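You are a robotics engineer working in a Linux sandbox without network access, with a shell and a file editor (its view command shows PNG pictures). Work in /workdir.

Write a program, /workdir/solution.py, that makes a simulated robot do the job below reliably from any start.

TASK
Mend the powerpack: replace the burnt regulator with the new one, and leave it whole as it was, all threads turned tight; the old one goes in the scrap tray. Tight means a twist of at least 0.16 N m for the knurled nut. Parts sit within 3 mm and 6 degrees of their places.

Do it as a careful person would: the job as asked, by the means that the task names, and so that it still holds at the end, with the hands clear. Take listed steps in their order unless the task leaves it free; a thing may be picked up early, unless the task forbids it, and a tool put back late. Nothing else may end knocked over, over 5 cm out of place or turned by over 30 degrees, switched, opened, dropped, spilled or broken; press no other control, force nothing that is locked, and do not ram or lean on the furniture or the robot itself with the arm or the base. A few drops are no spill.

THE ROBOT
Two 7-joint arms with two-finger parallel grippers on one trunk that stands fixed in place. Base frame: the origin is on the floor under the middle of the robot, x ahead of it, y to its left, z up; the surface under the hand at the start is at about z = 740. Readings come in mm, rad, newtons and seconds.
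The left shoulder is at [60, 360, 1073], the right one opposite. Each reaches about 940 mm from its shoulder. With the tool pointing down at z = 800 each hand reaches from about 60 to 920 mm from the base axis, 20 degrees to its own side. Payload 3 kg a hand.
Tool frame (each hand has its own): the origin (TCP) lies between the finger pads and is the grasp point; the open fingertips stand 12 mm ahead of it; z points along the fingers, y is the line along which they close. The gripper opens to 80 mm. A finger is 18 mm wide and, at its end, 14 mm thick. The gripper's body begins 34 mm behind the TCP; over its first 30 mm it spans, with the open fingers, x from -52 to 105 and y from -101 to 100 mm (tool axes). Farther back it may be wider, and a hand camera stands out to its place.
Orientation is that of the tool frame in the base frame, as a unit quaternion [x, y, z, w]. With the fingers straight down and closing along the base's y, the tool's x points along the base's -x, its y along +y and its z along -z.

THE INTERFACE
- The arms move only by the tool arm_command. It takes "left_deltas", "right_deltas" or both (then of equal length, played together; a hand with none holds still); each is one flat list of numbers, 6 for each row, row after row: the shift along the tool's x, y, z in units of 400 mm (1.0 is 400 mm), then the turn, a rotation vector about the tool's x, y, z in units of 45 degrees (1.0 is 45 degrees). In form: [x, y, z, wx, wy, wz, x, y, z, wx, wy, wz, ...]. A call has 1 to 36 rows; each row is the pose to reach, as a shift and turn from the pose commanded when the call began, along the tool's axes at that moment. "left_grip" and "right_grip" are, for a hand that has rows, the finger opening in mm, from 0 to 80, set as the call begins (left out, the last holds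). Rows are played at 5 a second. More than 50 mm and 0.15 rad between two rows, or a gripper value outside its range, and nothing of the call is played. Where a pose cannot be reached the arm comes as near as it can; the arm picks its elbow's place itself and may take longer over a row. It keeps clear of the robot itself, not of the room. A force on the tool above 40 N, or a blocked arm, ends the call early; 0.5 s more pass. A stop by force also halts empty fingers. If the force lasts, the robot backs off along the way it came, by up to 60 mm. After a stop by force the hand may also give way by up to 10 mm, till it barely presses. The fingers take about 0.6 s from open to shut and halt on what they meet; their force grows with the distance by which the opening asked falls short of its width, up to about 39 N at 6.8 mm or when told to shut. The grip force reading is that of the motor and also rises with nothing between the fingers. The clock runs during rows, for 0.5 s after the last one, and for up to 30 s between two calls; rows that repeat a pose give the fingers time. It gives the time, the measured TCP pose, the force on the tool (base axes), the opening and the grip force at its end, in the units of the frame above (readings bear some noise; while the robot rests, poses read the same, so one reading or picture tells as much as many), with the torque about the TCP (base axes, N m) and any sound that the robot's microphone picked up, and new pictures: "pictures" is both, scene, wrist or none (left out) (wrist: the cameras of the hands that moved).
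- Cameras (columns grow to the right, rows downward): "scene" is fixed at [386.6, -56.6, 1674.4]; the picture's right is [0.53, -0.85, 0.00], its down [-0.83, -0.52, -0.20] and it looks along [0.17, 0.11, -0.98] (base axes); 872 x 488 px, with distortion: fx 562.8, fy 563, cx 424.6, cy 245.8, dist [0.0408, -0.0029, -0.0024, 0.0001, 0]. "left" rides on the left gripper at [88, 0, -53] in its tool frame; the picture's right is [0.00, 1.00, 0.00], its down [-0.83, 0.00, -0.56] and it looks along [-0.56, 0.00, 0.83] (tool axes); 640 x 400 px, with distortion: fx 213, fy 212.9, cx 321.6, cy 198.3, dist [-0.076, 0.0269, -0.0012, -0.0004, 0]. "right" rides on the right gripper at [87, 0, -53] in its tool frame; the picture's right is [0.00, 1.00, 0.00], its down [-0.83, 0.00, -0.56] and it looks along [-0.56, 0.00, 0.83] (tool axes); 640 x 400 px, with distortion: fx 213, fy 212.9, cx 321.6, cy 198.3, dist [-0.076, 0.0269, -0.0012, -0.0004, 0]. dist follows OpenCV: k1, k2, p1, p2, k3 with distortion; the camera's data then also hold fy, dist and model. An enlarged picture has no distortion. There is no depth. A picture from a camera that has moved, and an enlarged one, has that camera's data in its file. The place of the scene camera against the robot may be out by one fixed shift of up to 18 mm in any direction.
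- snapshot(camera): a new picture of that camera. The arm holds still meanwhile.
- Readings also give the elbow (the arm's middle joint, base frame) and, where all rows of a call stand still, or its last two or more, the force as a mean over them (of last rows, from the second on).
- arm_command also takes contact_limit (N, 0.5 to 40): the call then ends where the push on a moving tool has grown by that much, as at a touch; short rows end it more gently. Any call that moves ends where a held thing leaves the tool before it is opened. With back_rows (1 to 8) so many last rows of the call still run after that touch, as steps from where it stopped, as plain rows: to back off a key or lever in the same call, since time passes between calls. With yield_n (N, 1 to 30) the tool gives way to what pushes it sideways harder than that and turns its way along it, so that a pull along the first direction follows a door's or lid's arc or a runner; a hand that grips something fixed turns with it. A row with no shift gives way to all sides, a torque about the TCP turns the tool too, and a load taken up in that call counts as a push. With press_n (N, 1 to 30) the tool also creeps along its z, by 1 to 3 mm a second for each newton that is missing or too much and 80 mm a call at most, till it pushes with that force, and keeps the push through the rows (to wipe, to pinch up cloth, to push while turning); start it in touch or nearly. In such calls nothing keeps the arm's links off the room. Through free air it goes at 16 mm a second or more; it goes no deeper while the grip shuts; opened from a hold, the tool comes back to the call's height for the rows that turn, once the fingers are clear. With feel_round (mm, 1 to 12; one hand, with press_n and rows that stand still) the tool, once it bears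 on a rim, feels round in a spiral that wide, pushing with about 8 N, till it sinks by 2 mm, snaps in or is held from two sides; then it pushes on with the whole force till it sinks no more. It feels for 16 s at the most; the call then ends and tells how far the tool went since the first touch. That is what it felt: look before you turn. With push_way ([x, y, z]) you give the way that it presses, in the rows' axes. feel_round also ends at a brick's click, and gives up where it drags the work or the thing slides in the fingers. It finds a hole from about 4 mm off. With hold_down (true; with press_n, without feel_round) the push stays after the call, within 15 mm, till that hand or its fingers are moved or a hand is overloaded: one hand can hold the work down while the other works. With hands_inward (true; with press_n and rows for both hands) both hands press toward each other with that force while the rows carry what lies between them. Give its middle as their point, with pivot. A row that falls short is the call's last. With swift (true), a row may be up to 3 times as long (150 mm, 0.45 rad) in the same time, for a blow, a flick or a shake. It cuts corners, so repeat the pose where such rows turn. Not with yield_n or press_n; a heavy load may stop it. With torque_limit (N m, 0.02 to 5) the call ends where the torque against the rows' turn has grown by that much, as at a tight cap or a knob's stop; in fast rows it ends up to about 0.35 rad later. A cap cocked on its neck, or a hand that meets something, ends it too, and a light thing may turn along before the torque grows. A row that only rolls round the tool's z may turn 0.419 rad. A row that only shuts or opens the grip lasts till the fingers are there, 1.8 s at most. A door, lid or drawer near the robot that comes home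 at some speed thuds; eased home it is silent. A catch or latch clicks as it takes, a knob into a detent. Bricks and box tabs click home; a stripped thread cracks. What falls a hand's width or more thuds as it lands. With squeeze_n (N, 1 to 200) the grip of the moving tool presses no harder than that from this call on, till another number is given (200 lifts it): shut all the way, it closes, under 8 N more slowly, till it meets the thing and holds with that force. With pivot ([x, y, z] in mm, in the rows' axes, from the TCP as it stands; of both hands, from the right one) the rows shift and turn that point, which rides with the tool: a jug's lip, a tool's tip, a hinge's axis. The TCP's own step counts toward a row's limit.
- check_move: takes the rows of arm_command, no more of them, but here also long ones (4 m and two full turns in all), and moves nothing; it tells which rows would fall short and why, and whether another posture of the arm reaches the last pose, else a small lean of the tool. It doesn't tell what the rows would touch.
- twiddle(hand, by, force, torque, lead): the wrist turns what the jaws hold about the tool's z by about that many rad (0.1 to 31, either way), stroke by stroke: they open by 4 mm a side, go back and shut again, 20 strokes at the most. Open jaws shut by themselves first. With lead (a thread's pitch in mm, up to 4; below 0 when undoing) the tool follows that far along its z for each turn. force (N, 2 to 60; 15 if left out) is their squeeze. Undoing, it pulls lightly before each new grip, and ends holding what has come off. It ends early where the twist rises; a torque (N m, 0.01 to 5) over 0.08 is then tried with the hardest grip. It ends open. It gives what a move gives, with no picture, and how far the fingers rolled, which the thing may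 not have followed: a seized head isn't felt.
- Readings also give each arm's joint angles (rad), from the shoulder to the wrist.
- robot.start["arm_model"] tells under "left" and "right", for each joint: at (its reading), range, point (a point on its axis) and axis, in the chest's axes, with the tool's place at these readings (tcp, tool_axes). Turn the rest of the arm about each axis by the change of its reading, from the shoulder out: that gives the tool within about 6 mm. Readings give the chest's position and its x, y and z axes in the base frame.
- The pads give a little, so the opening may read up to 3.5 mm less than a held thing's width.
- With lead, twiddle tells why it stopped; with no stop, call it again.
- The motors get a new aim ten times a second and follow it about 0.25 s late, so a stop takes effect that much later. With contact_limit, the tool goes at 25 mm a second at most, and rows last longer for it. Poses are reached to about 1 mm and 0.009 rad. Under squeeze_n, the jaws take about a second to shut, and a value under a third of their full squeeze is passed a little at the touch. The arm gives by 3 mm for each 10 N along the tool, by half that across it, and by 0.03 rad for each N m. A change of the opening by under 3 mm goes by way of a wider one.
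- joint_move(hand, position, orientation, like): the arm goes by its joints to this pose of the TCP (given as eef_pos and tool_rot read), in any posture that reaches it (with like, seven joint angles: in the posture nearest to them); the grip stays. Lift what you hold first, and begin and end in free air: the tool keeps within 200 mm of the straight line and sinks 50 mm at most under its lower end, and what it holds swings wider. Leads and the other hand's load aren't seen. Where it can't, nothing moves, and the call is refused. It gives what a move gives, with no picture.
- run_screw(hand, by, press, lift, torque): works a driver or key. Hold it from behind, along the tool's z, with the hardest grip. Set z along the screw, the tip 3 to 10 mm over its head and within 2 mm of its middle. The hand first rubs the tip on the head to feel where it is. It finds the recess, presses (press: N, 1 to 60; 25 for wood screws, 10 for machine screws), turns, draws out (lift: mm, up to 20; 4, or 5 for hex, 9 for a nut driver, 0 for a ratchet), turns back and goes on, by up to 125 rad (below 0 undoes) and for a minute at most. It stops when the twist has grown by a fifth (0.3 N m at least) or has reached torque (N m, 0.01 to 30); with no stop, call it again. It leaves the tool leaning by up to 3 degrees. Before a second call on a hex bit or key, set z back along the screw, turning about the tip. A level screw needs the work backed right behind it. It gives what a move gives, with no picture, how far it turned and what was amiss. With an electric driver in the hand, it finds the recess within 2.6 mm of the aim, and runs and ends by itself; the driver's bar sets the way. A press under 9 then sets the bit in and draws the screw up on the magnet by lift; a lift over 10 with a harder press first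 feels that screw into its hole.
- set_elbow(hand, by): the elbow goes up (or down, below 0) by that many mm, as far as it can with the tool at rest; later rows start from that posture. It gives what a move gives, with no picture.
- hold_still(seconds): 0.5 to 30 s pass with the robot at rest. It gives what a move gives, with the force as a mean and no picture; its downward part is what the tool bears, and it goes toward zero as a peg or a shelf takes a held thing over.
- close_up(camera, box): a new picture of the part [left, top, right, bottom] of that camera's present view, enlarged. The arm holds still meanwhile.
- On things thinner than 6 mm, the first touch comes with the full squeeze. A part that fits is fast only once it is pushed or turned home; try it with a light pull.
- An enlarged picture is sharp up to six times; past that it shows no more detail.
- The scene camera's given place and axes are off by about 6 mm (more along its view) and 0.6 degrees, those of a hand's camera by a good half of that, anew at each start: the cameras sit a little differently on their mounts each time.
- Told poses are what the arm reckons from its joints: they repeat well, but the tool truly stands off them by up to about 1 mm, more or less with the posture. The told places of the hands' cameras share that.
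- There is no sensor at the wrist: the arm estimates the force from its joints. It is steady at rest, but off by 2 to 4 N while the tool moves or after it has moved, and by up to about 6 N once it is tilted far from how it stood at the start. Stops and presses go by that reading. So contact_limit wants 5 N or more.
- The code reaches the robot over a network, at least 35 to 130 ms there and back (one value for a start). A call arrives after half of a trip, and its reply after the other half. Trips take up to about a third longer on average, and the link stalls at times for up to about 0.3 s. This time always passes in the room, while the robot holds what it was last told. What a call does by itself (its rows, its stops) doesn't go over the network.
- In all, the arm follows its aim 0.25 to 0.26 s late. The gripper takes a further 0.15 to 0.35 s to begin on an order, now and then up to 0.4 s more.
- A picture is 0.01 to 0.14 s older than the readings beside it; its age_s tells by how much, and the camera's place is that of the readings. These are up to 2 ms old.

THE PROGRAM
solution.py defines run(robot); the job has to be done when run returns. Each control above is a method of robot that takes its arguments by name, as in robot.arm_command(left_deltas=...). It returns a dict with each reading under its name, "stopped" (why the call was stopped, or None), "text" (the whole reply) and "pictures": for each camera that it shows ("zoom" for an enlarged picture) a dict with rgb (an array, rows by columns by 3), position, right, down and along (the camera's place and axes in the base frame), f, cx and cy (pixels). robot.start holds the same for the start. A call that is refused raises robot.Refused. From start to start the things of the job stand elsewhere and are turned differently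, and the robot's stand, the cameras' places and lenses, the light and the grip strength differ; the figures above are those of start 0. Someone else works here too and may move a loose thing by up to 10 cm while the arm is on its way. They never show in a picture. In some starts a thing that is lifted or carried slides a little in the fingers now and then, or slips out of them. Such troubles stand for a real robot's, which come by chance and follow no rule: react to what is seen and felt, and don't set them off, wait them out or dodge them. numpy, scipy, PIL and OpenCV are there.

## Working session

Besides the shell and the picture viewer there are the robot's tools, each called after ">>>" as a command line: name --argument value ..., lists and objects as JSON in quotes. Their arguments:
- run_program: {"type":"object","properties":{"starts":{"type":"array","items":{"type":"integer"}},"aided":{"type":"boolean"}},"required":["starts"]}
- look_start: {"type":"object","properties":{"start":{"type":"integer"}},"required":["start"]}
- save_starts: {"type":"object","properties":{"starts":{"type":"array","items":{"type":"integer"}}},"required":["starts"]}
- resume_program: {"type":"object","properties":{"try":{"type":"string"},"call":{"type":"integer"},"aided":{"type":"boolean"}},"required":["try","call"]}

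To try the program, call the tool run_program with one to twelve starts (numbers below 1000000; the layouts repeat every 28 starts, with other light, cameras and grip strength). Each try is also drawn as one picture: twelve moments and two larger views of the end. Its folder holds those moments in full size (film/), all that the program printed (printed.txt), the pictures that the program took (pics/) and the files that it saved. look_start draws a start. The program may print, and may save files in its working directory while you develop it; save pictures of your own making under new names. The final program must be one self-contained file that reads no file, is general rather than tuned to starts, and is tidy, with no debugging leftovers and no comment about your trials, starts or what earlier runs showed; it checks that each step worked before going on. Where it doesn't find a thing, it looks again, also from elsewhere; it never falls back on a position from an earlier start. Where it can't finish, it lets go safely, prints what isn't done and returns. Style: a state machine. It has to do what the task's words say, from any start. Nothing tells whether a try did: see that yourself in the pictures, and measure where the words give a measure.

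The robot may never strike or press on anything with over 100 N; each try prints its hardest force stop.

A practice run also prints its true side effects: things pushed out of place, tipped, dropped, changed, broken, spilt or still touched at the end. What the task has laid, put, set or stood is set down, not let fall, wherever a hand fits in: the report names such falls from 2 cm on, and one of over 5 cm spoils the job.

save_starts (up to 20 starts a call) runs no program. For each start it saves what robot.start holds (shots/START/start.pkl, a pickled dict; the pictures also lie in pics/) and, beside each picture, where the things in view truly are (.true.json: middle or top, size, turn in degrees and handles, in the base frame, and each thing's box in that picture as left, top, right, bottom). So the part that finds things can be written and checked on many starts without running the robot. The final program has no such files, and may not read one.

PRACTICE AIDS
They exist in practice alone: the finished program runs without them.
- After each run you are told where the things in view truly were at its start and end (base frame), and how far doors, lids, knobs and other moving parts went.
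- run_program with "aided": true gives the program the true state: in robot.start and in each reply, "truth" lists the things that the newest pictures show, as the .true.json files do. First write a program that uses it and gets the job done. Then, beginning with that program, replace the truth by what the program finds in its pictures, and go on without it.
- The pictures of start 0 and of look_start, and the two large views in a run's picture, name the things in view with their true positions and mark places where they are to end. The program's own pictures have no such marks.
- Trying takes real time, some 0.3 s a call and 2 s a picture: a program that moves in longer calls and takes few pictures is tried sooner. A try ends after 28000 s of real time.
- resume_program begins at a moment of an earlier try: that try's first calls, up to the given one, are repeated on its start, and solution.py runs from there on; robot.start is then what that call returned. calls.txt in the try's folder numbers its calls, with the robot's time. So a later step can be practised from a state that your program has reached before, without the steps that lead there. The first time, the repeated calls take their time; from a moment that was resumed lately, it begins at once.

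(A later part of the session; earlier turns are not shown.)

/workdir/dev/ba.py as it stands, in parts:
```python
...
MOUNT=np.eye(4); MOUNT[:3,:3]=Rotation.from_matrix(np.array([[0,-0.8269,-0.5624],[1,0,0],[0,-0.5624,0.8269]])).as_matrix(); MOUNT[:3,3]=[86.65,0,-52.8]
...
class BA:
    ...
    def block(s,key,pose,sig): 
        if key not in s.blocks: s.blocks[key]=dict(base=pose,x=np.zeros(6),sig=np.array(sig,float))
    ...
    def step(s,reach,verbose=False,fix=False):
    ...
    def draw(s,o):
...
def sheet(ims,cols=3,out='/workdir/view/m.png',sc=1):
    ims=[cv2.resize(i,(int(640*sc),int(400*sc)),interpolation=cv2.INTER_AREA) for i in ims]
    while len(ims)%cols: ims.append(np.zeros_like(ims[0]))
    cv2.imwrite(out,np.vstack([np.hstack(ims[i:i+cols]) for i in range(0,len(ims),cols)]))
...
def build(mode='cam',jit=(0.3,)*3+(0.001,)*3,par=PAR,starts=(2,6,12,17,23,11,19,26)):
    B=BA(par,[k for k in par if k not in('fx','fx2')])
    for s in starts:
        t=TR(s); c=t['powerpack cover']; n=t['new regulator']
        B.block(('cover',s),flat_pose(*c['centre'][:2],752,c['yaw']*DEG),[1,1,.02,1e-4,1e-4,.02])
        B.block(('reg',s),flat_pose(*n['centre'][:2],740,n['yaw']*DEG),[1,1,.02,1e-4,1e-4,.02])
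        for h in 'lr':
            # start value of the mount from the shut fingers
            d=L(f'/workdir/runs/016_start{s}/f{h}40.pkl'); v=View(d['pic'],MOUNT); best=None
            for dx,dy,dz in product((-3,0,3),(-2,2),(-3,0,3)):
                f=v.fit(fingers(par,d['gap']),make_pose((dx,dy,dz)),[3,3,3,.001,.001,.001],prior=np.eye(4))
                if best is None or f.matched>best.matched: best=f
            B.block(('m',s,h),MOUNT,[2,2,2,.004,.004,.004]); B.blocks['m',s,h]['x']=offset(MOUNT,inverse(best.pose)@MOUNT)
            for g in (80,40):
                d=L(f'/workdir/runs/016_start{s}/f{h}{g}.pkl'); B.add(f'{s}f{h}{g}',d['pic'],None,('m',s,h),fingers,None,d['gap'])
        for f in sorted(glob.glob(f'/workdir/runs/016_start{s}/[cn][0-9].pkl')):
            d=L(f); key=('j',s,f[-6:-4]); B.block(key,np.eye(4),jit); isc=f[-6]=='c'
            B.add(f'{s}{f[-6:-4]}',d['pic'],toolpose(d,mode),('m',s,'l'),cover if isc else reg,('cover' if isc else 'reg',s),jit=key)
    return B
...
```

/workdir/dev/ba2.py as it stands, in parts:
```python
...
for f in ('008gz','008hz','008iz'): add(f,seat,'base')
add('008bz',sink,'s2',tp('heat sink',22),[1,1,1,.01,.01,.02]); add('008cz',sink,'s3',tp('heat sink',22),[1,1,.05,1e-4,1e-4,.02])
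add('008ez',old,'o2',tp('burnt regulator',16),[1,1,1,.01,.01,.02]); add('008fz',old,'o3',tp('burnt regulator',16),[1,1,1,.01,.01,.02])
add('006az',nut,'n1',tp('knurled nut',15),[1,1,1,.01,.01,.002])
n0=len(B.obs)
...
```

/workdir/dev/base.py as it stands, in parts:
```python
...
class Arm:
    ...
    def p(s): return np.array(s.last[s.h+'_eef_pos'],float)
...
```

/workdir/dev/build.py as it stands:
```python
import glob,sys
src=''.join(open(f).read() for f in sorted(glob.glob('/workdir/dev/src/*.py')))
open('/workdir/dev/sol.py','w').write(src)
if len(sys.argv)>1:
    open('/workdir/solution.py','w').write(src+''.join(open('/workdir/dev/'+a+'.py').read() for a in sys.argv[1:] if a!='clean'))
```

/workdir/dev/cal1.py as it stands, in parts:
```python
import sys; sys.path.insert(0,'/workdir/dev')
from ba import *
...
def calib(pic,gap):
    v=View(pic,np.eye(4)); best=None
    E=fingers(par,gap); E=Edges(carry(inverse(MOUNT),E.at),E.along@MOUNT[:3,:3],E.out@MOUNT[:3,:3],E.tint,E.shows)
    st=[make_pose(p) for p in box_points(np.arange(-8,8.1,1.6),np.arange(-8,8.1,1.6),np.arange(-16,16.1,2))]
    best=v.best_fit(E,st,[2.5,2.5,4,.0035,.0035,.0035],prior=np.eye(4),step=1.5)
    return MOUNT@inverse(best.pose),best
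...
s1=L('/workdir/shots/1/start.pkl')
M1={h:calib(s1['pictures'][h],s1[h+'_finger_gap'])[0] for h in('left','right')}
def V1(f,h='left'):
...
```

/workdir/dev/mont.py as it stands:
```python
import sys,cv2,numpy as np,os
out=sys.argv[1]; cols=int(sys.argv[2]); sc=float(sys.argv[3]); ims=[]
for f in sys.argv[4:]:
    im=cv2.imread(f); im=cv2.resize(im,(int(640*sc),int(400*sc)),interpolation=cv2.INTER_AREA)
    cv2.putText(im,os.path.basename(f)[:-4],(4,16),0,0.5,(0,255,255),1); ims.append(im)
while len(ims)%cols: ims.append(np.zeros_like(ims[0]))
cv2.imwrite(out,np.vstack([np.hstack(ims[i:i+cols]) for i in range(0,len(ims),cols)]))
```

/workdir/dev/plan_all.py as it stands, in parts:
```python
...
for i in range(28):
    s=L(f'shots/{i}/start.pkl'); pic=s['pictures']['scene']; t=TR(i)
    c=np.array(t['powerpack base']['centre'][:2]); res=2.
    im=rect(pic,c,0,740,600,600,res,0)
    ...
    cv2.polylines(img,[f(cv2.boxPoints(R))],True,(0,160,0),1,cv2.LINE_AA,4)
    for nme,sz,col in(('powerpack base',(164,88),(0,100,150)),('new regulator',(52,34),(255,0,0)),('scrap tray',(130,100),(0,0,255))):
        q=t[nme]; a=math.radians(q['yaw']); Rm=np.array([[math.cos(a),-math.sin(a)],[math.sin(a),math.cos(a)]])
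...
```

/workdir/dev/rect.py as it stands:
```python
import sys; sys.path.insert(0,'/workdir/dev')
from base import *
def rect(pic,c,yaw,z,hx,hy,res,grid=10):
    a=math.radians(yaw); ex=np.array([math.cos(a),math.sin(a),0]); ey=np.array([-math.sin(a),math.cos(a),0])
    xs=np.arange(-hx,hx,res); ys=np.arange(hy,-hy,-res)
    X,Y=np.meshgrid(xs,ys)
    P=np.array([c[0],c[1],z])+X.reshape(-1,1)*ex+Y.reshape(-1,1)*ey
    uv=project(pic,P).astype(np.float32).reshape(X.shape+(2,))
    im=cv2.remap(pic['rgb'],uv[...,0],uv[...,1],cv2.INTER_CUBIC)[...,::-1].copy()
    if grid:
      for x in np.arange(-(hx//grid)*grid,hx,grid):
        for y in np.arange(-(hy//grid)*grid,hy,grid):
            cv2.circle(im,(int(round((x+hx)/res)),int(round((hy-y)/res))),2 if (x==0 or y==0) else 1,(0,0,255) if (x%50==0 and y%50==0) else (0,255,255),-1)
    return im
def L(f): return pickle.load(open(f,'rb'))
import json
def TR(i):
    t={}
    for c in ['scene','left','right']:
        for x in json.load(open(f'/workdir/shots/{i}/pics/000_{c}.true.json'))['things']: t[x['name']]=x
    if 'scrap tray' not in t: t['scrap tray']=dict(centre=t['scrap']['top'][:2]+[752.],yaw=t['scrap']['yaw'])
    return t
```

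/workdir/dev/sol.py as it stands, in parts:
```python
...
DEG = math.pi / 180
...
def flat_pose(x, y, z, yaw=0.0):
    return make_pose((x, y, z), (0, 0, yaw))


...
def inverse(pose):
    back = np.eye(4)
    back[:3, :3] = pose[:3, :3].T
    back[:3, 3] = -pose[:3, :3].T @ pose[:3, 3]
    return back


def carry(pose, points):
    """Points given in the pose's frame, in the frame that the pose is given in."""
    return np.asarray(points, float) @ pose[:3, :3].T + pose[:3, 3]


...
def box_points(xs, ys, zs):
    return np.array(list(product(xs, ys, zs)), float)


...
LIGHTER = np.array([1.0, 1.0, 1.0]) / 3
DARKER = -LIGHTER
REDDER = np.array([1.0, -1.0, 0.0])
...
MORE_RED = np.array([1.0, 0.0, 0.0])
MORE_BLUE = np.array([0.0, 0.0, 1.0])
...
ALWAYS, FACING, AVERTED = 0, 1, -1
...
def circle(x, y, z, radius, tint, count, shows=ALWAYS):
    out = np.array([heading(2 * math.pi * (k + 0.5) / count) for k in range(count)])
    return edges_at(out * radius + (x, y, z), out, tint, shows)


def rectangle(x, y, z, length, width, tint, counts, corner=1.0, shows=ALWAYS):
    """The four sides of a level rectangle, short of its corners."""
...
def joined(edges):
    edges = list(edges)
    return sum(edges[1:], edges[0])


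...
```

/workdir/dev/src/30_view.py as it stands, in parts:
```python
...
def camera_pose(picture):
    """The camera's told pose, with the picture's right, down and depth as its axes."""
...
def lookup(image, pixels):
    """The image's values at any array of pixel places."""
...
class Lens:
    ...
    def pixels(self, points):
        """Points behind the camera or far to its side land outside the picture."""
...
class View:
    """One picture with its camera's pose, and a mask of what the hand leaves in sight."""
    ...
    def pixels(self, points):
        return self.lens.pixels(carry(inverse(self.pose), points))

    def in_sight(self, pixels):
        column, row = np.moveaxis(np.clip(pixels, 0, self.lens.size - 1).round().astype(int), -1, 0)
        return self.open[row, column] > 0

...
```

```bash
cd /workdir && cat > dev/colstat.py <<'EOF'
import sys; sys.path.insert(0,'/workdir/dev')
from cal1 import *
import os
def feats(v):
    lg=np.log(v.rgb+8); f=np.dstack([lg[...,0]-lg[...,1],lg[...,2]-lg[...,1],lg[...,1]])
    m=(f[...,0]<-0.15)&(f[...,1]<0.0); ref=np.median(f[m],0); return f-ref,ref,m.mean()
H={'powerpack cover':66,'knurled nut':15,'new regulator':16,'burnt regulator':16,'heat sink':22,'powerpack base':72,'scrap tray':25}
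P={'powerpack cover':dict(top=(-10,28,52.7,100,12),label=(-56,0,52.7,30,24),vent=(47,0,65.7,36,26)),'knurled nut':dict(top=(0,7,15,8,3)),
 'new regulator':dict(label=(0,0,16,20,20),end=(18,10,16,8,8)),'burnt regulator':dict(label=(0,0,16,20,20),end=(18,10,16,8,8)),'heat sink':dict(top=(0,0,20,44,32)),
 'powerpack base':dict(yel=(-48,27,56,16,8),lab=(-48,0,56,12,34),pcb=(46,29,18,50,8),plate=(-15,38,12,14,8)),'scrap tray':dict(top=(0,0,15,80,50))}
S={}
def add(v,T,tag):
    f,ref,sh=feats(v); S.setdefault(('table','ref'),[]).append(ref[None])
    for n,t in T.items():
        if n not in P or 'centre' not in t: continue
        if n in('powerpack base','heat sink','burnt regulator') and 'powerpack cover' in T and 'powerpack base' in T and np.linalg.norm(np.subtract(T['powerpack cover']['centre'][:2],T['powerpack base']['centre'][:2]))<60: continue
        if n=='burnt regulator' and 'heat sink' in T and np.linalg.norm(np.subtract(T['heat sink']['centre'][:2],t['centre'][:2]))<20: continue
        pose=flat_pose(*t['centre'][:2],t['centre'][2]-H[n]/2,t['yaw']*DEG)
        for k,(x,y,z,l,w) in P[n].items():
            px=v.pixels(carry(pose,box_points(x+np.linspace(-l/2,l/2,7),y+np.linspace(-w/2,w/2,5),[z])))
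            if v.in_sight(px).all() and px[:,1].max()<260: S.setdefault((n,k),[]).append(lookup(f.astype(np.float32),px))
M={}
for i in range(28):
    s=L(f'shots/{i}/start.pkl')
    for h in('left','right'):
        m,fit=calib(s['pictures'][h],s[h+'_finger_gap']); M[i,h]=m
        add(View(s['pictures'][h],camera_pose(s['pictures'][h])@inverse(MOUNT)@m),TR(i),(i,h))
pickle.dump(M,open('dev/mounts.pkl','wb'))
for f in sorted(glob.glob('runs/*_start1/*.pkl')):
    d=L(f)
    if 'dist' in d['pic'] and d.get('truth') and d['pic']['rgb'].shape[1]==640 and np.any(d['pic']['dist']):
        print(f[5:8]+os.path.basename(f)[:-4],end=' ')
        add(View(d['pic'],camera_pose(d['pic'])@inverse(MOUNT)@M[1,'right' if '003' in f else 'left']),{x['name']:x for x in d['truth']},f)
print()
for k,v in S.items():
    med=np.array([np.median(x,0) for x in v]); print(k,len(v),'min',med.min(0),'med',np.median(med,0),'max',med.max(0),'px5-95',np.percentile(np.vstack(v),5,0),np.percentile(np.vstack(v),95,0))
EOF
python3 dev/colstat.py
```

```text
003a 003b 003c 003d 003e 004a 006a 006b 007c 007d 007e 008a 008c 008d 008f 008g 008h 008i 009a 010a 011b 011c 011d 011e 011f 011g 
('table', 'ref') 82 min [-0.34 -0.24  4.52] med [-0.25 -0.19  4.77] max [-0.16 -0.09  5.06] px5-95 [-0.32 -0.23  4.63] [-0.19 -0.11  4.95]
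('new regulator', 'label') 59 min [ 0.21 -0.08 -0.45] med [0.24 0.16 0.28] max [0.35 0.21 0.4 ] px5-95 [ 0.14  0.12 -0.06] [0.27 0.28 0.38]
('new regulator', 'end') 60 min [-0.35 -0.1  -0.53] med [-0.25  0.6  -0.28] max [ 0.36  0.66 -0.08] px5-95 [-0.34  0.21 -0.5 ] [ 0.16  0.65 -0.04]
('powerpack cover', 'top') 48 min [ 0.33 -0.1  -0.05] med [ 0.34 -0.09  0.19] max [ 0.35 -0.07  0.3 ] px5-95 [ 0.33 -0.1  -0.16] [ 0.36 -0.05  0.28]
('powerpack cover', 'label') 49 min [0.27 0.07 0.15] med [0.28 0.08 0.3 ] max [0.29 0.1  0.48] px5-95 [0.27 0.03 0.08] [0.31 0.1  0.44]
('powerpack cover', 'vent') 58 min [ 0.28 -0.16 -1.12] med [ 0.35 -0.08 -0.08] max [0.36 0.06 0.26] px5-95 [ 0.33 -0.14 -0.8 ] [ 0.36 -0.04  0.18]
('knurled nut', 'top') 58 min [ 0.25 -0.04 -1.01] med [ 0.29  0.07 -0.77] max [ 0.34  0.14 -0.18] px5-95 [ 0.25 -0.04 -0.95] [ 0.34  0.14 -0.28]
('scrap tray', 'top') 30 min [ 1.11 -0.02 -1.27] med [ 1.4   0.02 -1.05] max [ 1.49  0.08 -0.64] px5-95 [ 1.17 -0.03 -1.27] [ 1.49  0.08 -0.71]
('powerpack base', 'yel') 4 min [ 0.51 -0.64 -0.26] med [ 0.52 -0.62 -0.12] max [ 0.54 -0.57 -0.02] px5-95 [ 0.49 -0.67 -0.29] [ 0.55 -0.48  0.  ]
('powerpack base', 'lab') 3 min [0.29 0.02 0.28] med [0.29 0.03 0.3 ] max [0.29 0.03 0.35] px5-95 [ 0.28 -0.01  0.04] [0.32 0.04 0.41]
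('powerpack base', 'pcb') 12 min [ 0.24 -0.32 -0.6 ] med [ 0.49 -0.27 -0.47] max [ 0.52  0.14 -0.2 ] px5-95 [ 0.24 -0.33 -0.75] [ 0.52  0.14 -0.14]
('powerpack base', 'plate') 10 min [-0.38  0.09 -1.25] med [ 0.24  0.12 -1.12] max [ 0.27  0.58 -0.63] px5-95 [-0.38  0.04 -1.3 ] [0.31 0.58 0.01]
('heat sink', 'top') 7 min [ 0.23  0.06 -0.8 ] med [ 0.25  0.12 -0.57] max [ 0.26  0.13 -0.36] px5-95 [ 0.06  0.   -1.28] [0.3  0.15 0.05]
('burnt regulator', 'label') 2 min [ 0.36 -0.01 -0.93] med [ 0.37  0.   -0.88] max [ 0.38  0.01 -0.83] px5-95 [ 0.34 -0.04 -1.23] [ 0.4   0.06 -0.34]
('burnt regulator', 'end') 5 min [ 0.47 -0.08 -1.04] med [ 0.47  0.01 -0.57] max [ 0.51  0.01 -0.55] px5-95 [ 0.45 -0.1  -1.1 ] [ 0.53  0.03 -0.54]
```

>>> save_starts --starts '[900,901,902,903,904,905,906,907,908,909,910,911,912,913,914,915,916,917,918,919]'

```text
shots/900: start.pkl, pics/000_scene.true.json, pics/000_right.true.json, pics/000_left.true.json
shots/901: start.pkl, pics/000_scene.true.json, pics/000_right.true.json, pics/000_left.true.json
shots/902: start.pkl, pics/000_scene.true.json, pics/000_right.true.json, pics/000_left.true.json
shots/903: start.pkl, pics/000_scene.true.json, pics/000_right.true.json, pics/000_left.true.json
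shots/904: start.pkl, pics/000_scene.true.json, pics/000_right.true.json, pics/000_left.true.json
shots/905: start.pkl, pics/000_scene.true.json, pics/000_right.true.json, pics/000_left.true.json
shots/906: start.pkl, pics/000_scene.true.json, pics/000_right.true.json, pics/000_left.true.json
shots/907: start.pkl, pics/000_scene.true.json, pics/000_right.true.json, pics/000_left.true.json
shots/908: start.pkl, pics/000_scene.true.json, pics/000_right.true.json, pics/000_left.true.json
shots/909: start.pkl, pics/000_scene.true.json, pics/000_right.true.json, pics/000_left.true.json
shots/910: start.pkl, pics/000_scene.true.json, pics/000_right.true.json, pics/000_left.true.json
shots/911: start.pkl, pics/000_scene.true.json, pics/000_right.true.json, pics/000_left.true.json
shots/912: start.pkl, pics/000_scene.true.json, pics/000_right.true.json, pics/000_left.true.json
shots/913: start.pkl, pics/000_scene.true.json, pics/000_right.true.json, pics/000_left.true.json
shots/914: start.pkl, pics/000_scene.true.json, pics/000_right.true.json, pics/000_left.true.json
shots/915: start.pkl, pics/000_scene.true.json, pics/000_right.true.json, pics/000_left.true.json
shots/916: start.pkl, pics/000_scene.true.json, pics/000_right.true.json, pics/000_left.true.json
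shots/917: start.pkl, pics/000_scene.true.json, pics/000_right.true.json, pics/000_left.true.json
shots/918: start.pkl, pics/000_scene.true.json, pics/000_right.true.json, pics/000_left.true.json
shots/919: start.pkl, pics/000_scene.true.json, pics/000_right.true.json, pics/000_left.true.json
```

```bash
cd /workdir && cat > dev/t.py <<'EOF'
import sys; sys.path.insert(0,'/workdir/dev')
from rect import *
for i in range(900,920):
    a,b=TR(i),TR(i%28)
    s=L(f'shots/{i}/start.pkl'); s0=L(f'shots/{i%28}/start.pkl')
    print(i,i%28,[(a[n]['centre'][:2],a[n]['yaw'],b[n]['centre'][:2],b[n]['yaw']) for n in('powerpack cover','new regulator') if n in a],s['left_eef_pos'],s0['left_eef_pos'])
print({k:(v if k!='pictures' else None) for k,v in s.items() if k in('arm_model',)})
print(list(s))
EOF
python3 dev/t.py; python3 dev/mont.py view/m.png 5 0.6 shots/90{0,1,2,3,4,5,6,7,8,9}/pics/000_{left,right}.png
```

```text
900 4 [([697.0, -63.0], -93.0, [697.0, -63.0], -93.0), ([538.0, -124.0], 80.0, [538.0, -124.0], 80.0)] [523.9, 200.4, 1090.0] [490.5, 206.5, 1071.0]
901 5 [([729.0, -59.0], -150.0, [729.0, -59.0], -150.0), ([596.0, -152.0], -89.0, [596.0, -151.0], -89.0)] [603.1, 243.0, 1068.3] [542.5, 189.9, 1097.9]
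902 6 [([650.0, 21.0], -110.0, [650.0, 20.0], -110.0), ([676.0, -219.0], -114.0, [676.0, -220.0], -114.0)] [461.6, 237.5, 1004.9] [611.3, 222.5, 1011.2]
903 7 [([571.0, 15.0], -122.0, [571.0, 15.0], -122.0), ([654.0, -96.0], 14.0, [654.0, -96.0], 14.0)] [488.6, 172.8, 1064.9] [510.6, 191.3, 1094.5]
904 8 [([624.0, -116.0], -130.0, [624.0, -116.0], -130.0), ([440.0, -28.0], 142.0, [440.0, -28.0], 142.0)] [577.0, 123.9, 1071.4] [665.3, 129.6, 994.4]
905 9 [([483.0, -459.0], 139.0, [483.0, -459.0], 139.0), ([402.0, -331.0], -24.0, [402.0, -331.0], -24.0)] [478.3, -77.1, 1000.1] [405.7, -65.6, 1063.6]
906 10 [([666.0, -49.0], -78.0, [666.0, -49.0], -78.0), ([586.0, -196.0], 132.0, [586.0, -196.0], 132.0)] [538.2, 146.6, 1088.0] [476.6, 204.2, 1008.9]
907 11 [([639.0, 8.0], -127.0, [639.0, 8.0], -127.0), ([780.0, 55.0], 125.0, [780.0, 55.0], 125.0)] [459.9, 254.7, 1077.5] [568.9, 337.1, 1017.7]
908 12 [([703.0, -6.0], -140.0, [703.0, -6.0], -140.0), ([579.0, 14.0], -2.0, [579.0, 14.0], -2.0)] [626.4, 229.3, 1087.3] [596.1, 317.5, 1081.7]
909 13 [([629.0, -95.0], -95.0, [629.0, -95.0], -95.0), ([475.0, 11.0], 175.0, [475.0, 11.0], 175.0)] [536.1, 165.0, 1086.9] [488.6, 159.4, 1002.0]
910 14 [([656.0, -43.0], -83.0, [656.0, -43.0], -83.0), ([474.0, -26.0], 139.0, [474.0, -26.0], 139.0)] [496.3, 158.8, 1034.4] [633.7, 181.3, 1101.6]
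911 15 [([703.0, -92.0], -150.0, [703.0, -92.0], -150.0), ([608.0, -14.0], -167.0, [608.0, -14.0], -167.0)] [544.4, 187.0, 1023.6] [546.3, 229.8, 1083.7]
912 16 [([752.0, -118.0], -148.0, [752.0, -119.0], -148.0), ([662.0, 55.0], 88.0, [662.0, 55.0], 88.0)] [578.7, 220.6, 1019.4] [490.7, 188.5, 1037.6]
913 17 [([685.0, 39.0], -174.0, [685.0, 39.0], -174.0), ([603.0, -107.0], 71.0, [603.0, -107.0], 71.0)] [528.8, 206.2, 1089.3] [485.3, 297.7, 1082.7]
914 18 [([659.0, -173.0], -140.0, [659.0, -173.0], -140.0), ([534.0, -110.0], 45.0, [534.0, -110.0], 45.0)] [667.0, 149.9, 1019.5] [671.1, 115.9, 1058.1]
915 19 [([704.0, -3.0], -103.0, [704.0, -3.0], -103.0), ([677.0, -197.0], -64.0, [676.0, -197.0], -64.0)] [610.8, 257.3, 1024.2] [508.9, 219.6, 1061.9]
916 20 [([667.0, -27.0], -98.0, [667.0, -27.0], -98.0), ([539.0, -159.0], -167.0, [539.0, -159.0], -167.0)] [542.7, 247.0, 1026.8] [651.5, 239.6, 1019.9]
917 21 [([721.0, -31.0], -134.0, [721.0, -31.0], -134.0), ([528.0, -70.0], -10.0, [528.0, -70.0], -10.0)] [518.8, 253.3, 1077.1] [639.9, 185.6, 994.5]
918 22 [([625.0, -77.0], -99.0, [625.0, -77.0], -99.0), ([625.0, -261.0], 144.0, [625.0, -261.0], 144.0)] [655.6, 121.1, 1009.4] [508.3, 155.0, 1041.8]
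919 23 [([649.0, 53.0], -151.0, [649.0, 53.0], -151.0), ([707.0, -176.0], -151.0, [707.0, -176.0], -151.0)] [574.7, 238.8, 997.2] [463.6, 242.0, 1037.8]
{'arm_model': {'left': {'at': [0.1316, 0.03334, 0.10105, 2.23036, -0.00698, 0.87912, 0.23771], 'range': [[-2.86234, 2.86234], [-1.72788, 1.72788], [-2.86234, 2.86234], [0.10472, 3.03687], [-2.86234, 2.86234], [-0.57596, 3.12414], [-3.64774, 2.07694]], 'point': [[60.0, 360.0, 0.0], [60.0, 360.0, 0.0], [70.4, 358.6, 315.8], [150.7, 339.6, 313.1], [489.3, 258.7, 131.4], [489.3, 258.7, 131.4], [574.8, 238.3, 24.3]], 'axis': [[0.0, 0.0, -1.0], [0.1312, 0.9914, 0.0], [-0.033, 0.0044, -0.9994], [0.2305, 0.9731, -0.0034], [-0.7483, 0.1795, 0.6386], [0.2349, 0.972, 0.0021], [0.0004, -0.0022, 1.0]], 'slides': [False, False, False, False, False, False, False], 'tcp': [574.8, 238.5, -75.7], 'tool_axes': [[-1.0, -0.0006, 0.0004], [-0.0006, 1.0, 0.0022], [-0.0004, 0.0022, -1.0]]}, 'right': {'at': [0.2611, -0.38659, 0.11432, 2.57733, 0.05271, 0.94824, 0.33632], 'range': [[-2.86234, 2.86234], [-1.72788, 1.72788], [-2.86234, 2.86234], [0.10472, 3.03687], [-2.86234, 2.86234], [-0.57596, 3.12414], [-3.64774, 2.07694]], 'point': [[60.0, -360.0, 0.0], [60.0, -360.0, 0.0], [-55.1, -390.8, 292.7], [15.8, -362.1, 323.6], [354.3, -239.1, 167.0], [354.3, -239.1, 167.0], [437.5, -210.0, 60.1]], 'axis': [[0.0, 0.0, 1.0], [-0.2582, 0.9661, 0.0], [-0.3643, -0.0974, 0.9262], [-0.3586, 0.9325, -0.043], [0.7675, 0.2683, -0.5823], [-0.3301, 0.9439, -0.0002], [0.0011, 0.0001, -1.0]], 'slides': [False, False, False, False, False, False, False], 'tcp': [437.6, -210.0, -39.9], 'tool_axes': [[-1.0, -0.0002, -0.0011], [-0.0002, 1.0, 0.0001], [0.0011, 0.0001, -1.0]]}}}
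['stopped', 'text', 'clock', 'left_eef_pos', 'left_tool_rot', 'left_wrist_force', 'left_ft_torque', 'left_finger_gap', 'left_gripper_force', 'left_joint angles', 'left_elbow', 'right_eef_pos', 'right_tool_rot', 'right_wrist_force', 'right_ft_torque', 'right_finger_gap', 'right_gripper_force', 'right_joint angles', 'right_elbow', 'chest position', 'chest axes', 'pictures', 'arm_model']
```

View /workdir/view/m.png

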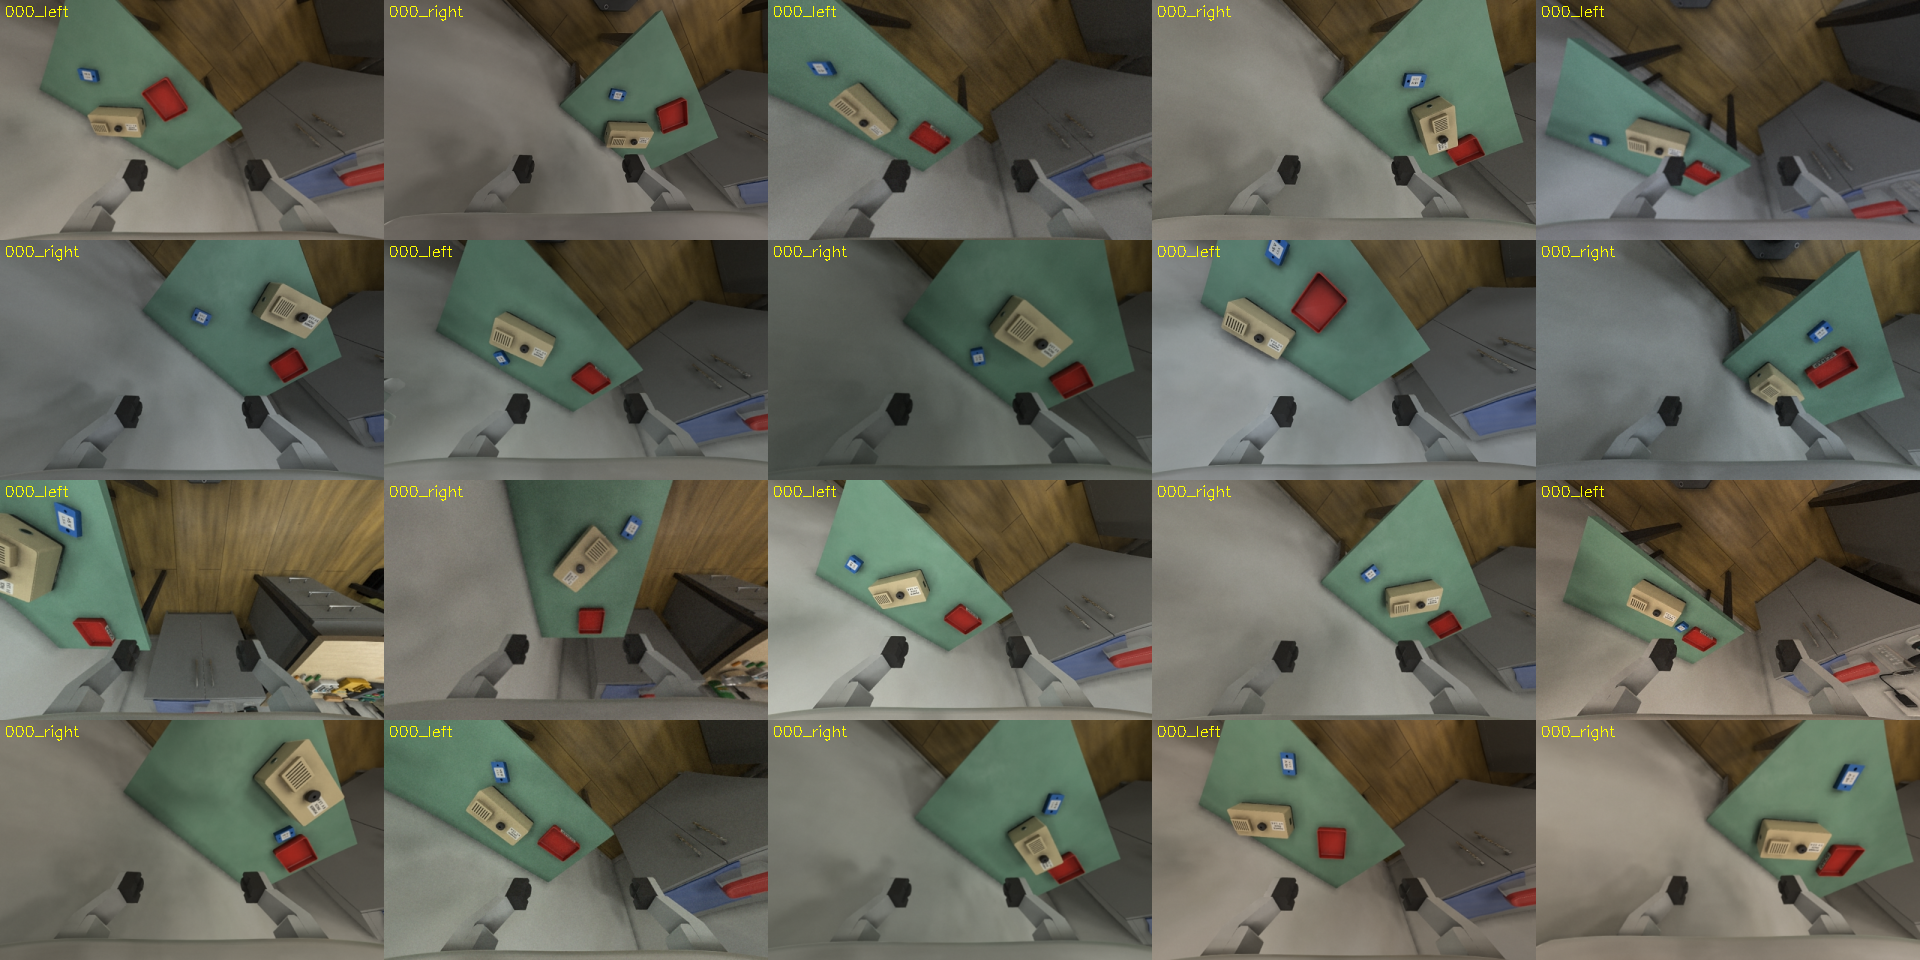

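```bash
cd /workdir && cat > dev/src/25_things.py <<'EOF'


# ---------------------------------------------------------------- the things

# Colours, as lowest and highest logs of red/green, blue/green and green, less the table's.
GREEN = (-0.12, -0.12, -1.2), (0.11, 0.12, 0.7)
BEIGE = (0.24, -0.25, -0.5), (0.46, 0.0, 0.7)
WHITE = (0.12, 0.0, -0.2), (0.42, 0.35, 0.9)
BLUE = (-0.7, 0.3, -1.2), (0.12, 1.0, 0.4)
RED = (0.8, -0.3, -2.0), (2.2, 0.4, 0.2)
BLACK = (0.12, -0.1, -2.5), (0.38, 0.3, -0.4)
GREY = (0.1, 0.0, -1.4), (0.36, 0.25, 0.6)
BROWN = (0.33, -0.15, -1.6), (0.7, 0.12, -0.2)
YELLOW = (0.35, -1.0, -0.9), (0.75, -0.4, 0.5)
ORANGE = (0.38, -0.45, -1.1), (0.7, -0.15, 0.2)


@dataclass
class Patch:
    """A level rectangle of one colour or, with a border, a band round it of any other."""
    colour: tuple
    centre: tuple
    size: tuple
    border: float = 0.0

    def kernel(self, yaw, cell):
        reach = int((math.hypot(*self.centre[:2]) + math.hypot(*self.size) / 2 + self.border) / cell) + 1
        steps = np.arange(-reach, reach + 1) * cell
        grid = np.dstack(np.meshgrid(steps, steps, [0.0])[:3]).reshape(len(steps), len(steps), 3)
        local = carry(flat_pose(0, 0, 0, -yaw), grid)[..., :2] - self.centre[:2]
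        beyond = np.max(np.abs(local) - np.divide(self.size, 2), -1)
        cells = (beyond > 0) & (beyond <= self.border) if self.border else beyond <= 0
        return (cells / cells.sum()).astype(np.float32)


@dataclass(eq=False)
class Thing:
    """What a thing looks like, in a frame at the middle of its foot, and where it is."""
    name: str
    size: tuple
    edges: Edges
    patches: list
    blocks: list = None        # (x, y, length, width, top) of the room that it takes up
    handle: tuple = None       # (x, z) of the grasp point, and length and width there
    seat: tuple = None         # its place in the frame of the base
    entry: float = 0.0         # how far over its seat it meets what guides it
    twofold: bool = False      # its outline is the same after half a turn
    round: bool = False
    pose: np.ndarray = None
    seated: bool = False

    def __post_init__(self):
        self.blocks = self.blocks or [(0, 0, *self.size)]

    def corners(self, margin=0.0):
        length, width, height = self.size
        a, b = length / 2 + margin, width / 2 + margin
        return box_points((-a, a), (-b, b), (0, height))

    def underside(self):
        length, width, _ = self.size
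        return box_points(spaced(length / 2, 12), spaced(width / 2, 12), [0])


def spaced(half, step):
    return np.linspace(-half, half, math.ceil(2 * half / step) + 1)


def make_base():
    edges = (rectangle(35.5, 0, 17.7, 79, 70.1, MORE_RED, (12, 10))
             + rectangle(-47.9, 0, 56.3, 16.1, 40, MORE_BLUE, (4, 8))
             + circle(5, 22, 41.85, 4.8, LIGHTER, 12) + circle(5, -22, 41.85, 4.8, LIGHTER, 12)
             + rectangle(0, 0, 11.6, 163.6, 87.6, DARKER, (12, 6), 8, AVERTED))
    patches = [Patch(WHITE, (-48, 0, 56), (14, 36)), Patch(YELLOW, (-48, 0, 56), (24, 66)),
               Patch(ORANGE, (36, 0, 18), (78, 70)), Patch(GREEN, (0, 0, 12), (0, 0), 40)]
    blocks = [(0, 0, 164, 88, 18), (-48, 0, 48, 72, 57), (5, 0, 13, 57, 42), (-14, 0, 10, 10, 72),
              (46, 0, 42, 6, 45)]
    return Thing("powerpack base", (164, 88, 72), edges, patches, blocks)


def make_cover():
    edges = (joined(rectangle(47.35 + 6 * k, 0, 65.7, 2.4, 29.8, DARKER, (1, 5), 0.4) for k in range(-3, 4))
             + rectangle(-56.05, 0, 52.7, 38.1, 30.1, MORE_BLUE, (8, 6))
             + rectangle(0, 0, 52.6, 163.55, 87.55, MORE_RED, (12, 8), 8, AVERTED))
    patches = [Patch(BEIGE, (20, 0, 53), (116, 80)), Patch(WHITE, (-56, 0, 53), (34, 26)),
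               Patch(BEIGE, (0, 0, 53), (168, 92), 12)]
    return Thing("cover", (164, 88, 66), edges, patches, [(0, 0, 164, 88, 52.7), (47, 0, 50, 40, 66)],
                 handle=(47, 66.8, 50, 40), seat=(0, 0, 12), entry=60)


def make_nut():
    edges = (circle(0, 0, 15, 11.17, DARKER, 36, AVERTED) + circle(0, 0, 15, 2.9, DARKER, 12)
             + circle(0, 0, 4.2, 11.3, DARKER, 36, FACING))
    patches = [Patch(BLACK, (0, 0, 10), (18, 18)), Patch(GREY, (0, 0, 10), (36, 36), 9)]
    return Thing("knurled nut", (23, 23, 15), edges, patches, handle=(0, 14.4, 23, 23),
                 seat=(-14, 0, 64.7), entry=7.3, round=True)


def make_sink():
    edges = (joined(rectangle(0, y, 22, 51.8, 1.9, LIGHTER, (6, 1), 0.5) for y in (-18, -12, -6.2, 6.2, 12, 18))
             + circle(18, 0, 5.1, 3.6, DARKER, 10) + circle(-18, 0, 5.1, 2.4, DARKER, 8))
    patches = [Patch(GREY, (0, 0, 13), (50, 36)), Patch(GREY, (0, 0, 13), (60, 46), 12)]
    return Thing("heat sink", (52, 38, 22), edges, patches, handle=(0, 20, 52, 38),
                 seat=(46, 0, 37), entry=8, twofold=True)


def make_regulator(name, colour, label_colour, label_tint, hole_tint, outline_tint):
    edges = (rectangle(0, 0, 16, 25.1, 26.1, label_tint, (8, 8), 2)
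             + circle(18, 0, 16, 3.55, hole_tint, 12) + circle(-18, 0, 16, 2.36, hole_tint, 10)
             + rectangle(0, 0, 16, 52, 34, outline_tint, (8, 5), 3, AVERTED))
    patches = [Patch(colour, (x, 0, 16), (12, 30)) for x in (-19, 19)]
    patches += [Patch(label_colour, (0, 0, 16), (20, 20)), Patch(colour, (0, 0, 12), (58, 40), 12)]
    return Thing(name, (52, 34, 16), edges, patches, handle=(0, 18, 52, 34),
                 seat=(46, 0, 21), entry=24, twofold=True)


def make_tray():
    edges = (rectangle(0, 0, 25, 130, 100, REDDER, (12, 10), 10, AVERTED)
             + rectangle(0, 0, 0, 130, 100, REDDER, (12, 10), 10, FACING))
    patches = [Patch(RED, (0, 0, 13), (126, 96)), Patch(RED, (0, 0, 13), (134, 104), 15)]
    blocks = [(x, 0, 4, 100, 25) for x in (-63, 63)] + [(0, y, 130, 4, 25) for y in (-48, 48)]
    return Thing("scrap tray", (130, 100, 25), edges, patches, blocks + [(0, 0, 130, 100, 4)], twofold=True)
EOF
cat > dev/ba3.py <<'EOF'
import sys; sys.path.insert(0,'/workdir/dev')
from cal1 import *
M=L('dev/mounts.pkl')
def tray(p,gap=None):
    return rectangle(0,0,p['z'],p['l'],p['w'],REDDER,(12,10),10,AVERTED)+rectangle(0,0,p['z0'],p['l0'],p['w0'],REDDER,(12,10),10,FACING)
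P=dict(z=25.,l=130.,w=100.,z0=0.,l0=128.,w0=98.)
B=BA(P,list(P))
for i in range(28):
    s=L(f'shots/{i}/start.pkl'); t=TR(i)['scrap tray']
    B.block(('t',i),flat_pose(*t['centre'][:2],740,t['yaw']*DEG),[.4,.4,.01,1e-4,1e-4,.006])
    for h in('left','right'):
        B.block(('m',i,h),M[i,h],[.2,.2,.3,.003,.003,.003]); B.add(f'{i}{h}',s['pictures'][h],camera_pose(s['pictures'][h])@inverse(MOUNT),('m',i,h),tray,('t',i))
for f in('008c','008f','008g','008h','011d','007d'):
    d=L(f'runs/{f[:3]}_start1/{f[3:]}.pkl'); B.add(f,d['pic'],camera_pose(d['pic'])@inverse(MOUNT),('m',1,'left'),tray,('t',1))
for r in(4,4,3,3,2,2,1.5,1.5): B.step(r,True)
print(B.par)
sheet([B.draw(o) for o in B.obs[-6:]],3)
EOF
python3 dev/build.py; python3 dev/ba3.py
```

```text
4 {'tray': [0.51, 0.64]}
4 {'tray': [0.8, 0.25]}
3 {'tray': [0.84, 0.19]}
3 {'tray': [0.85, 0.18]}
2 {'tray': [0.85, 0.18]}
2 {'tray': [0.86, 0.17]}
1.5 {'tray': [0.86, 0.17]}
1.5 {'tray': [0.87, 0.16]}
{'z': np.float64(23.961224237128395), 'l': np.float64(130.23379756451436), 'w': np.float64(100.19006065215314), 'z0': np.float64(1.0975940813252327), 'l0': np.float64(124.54040710130137), 'w0': np.float64(97.36166979489823)}
```

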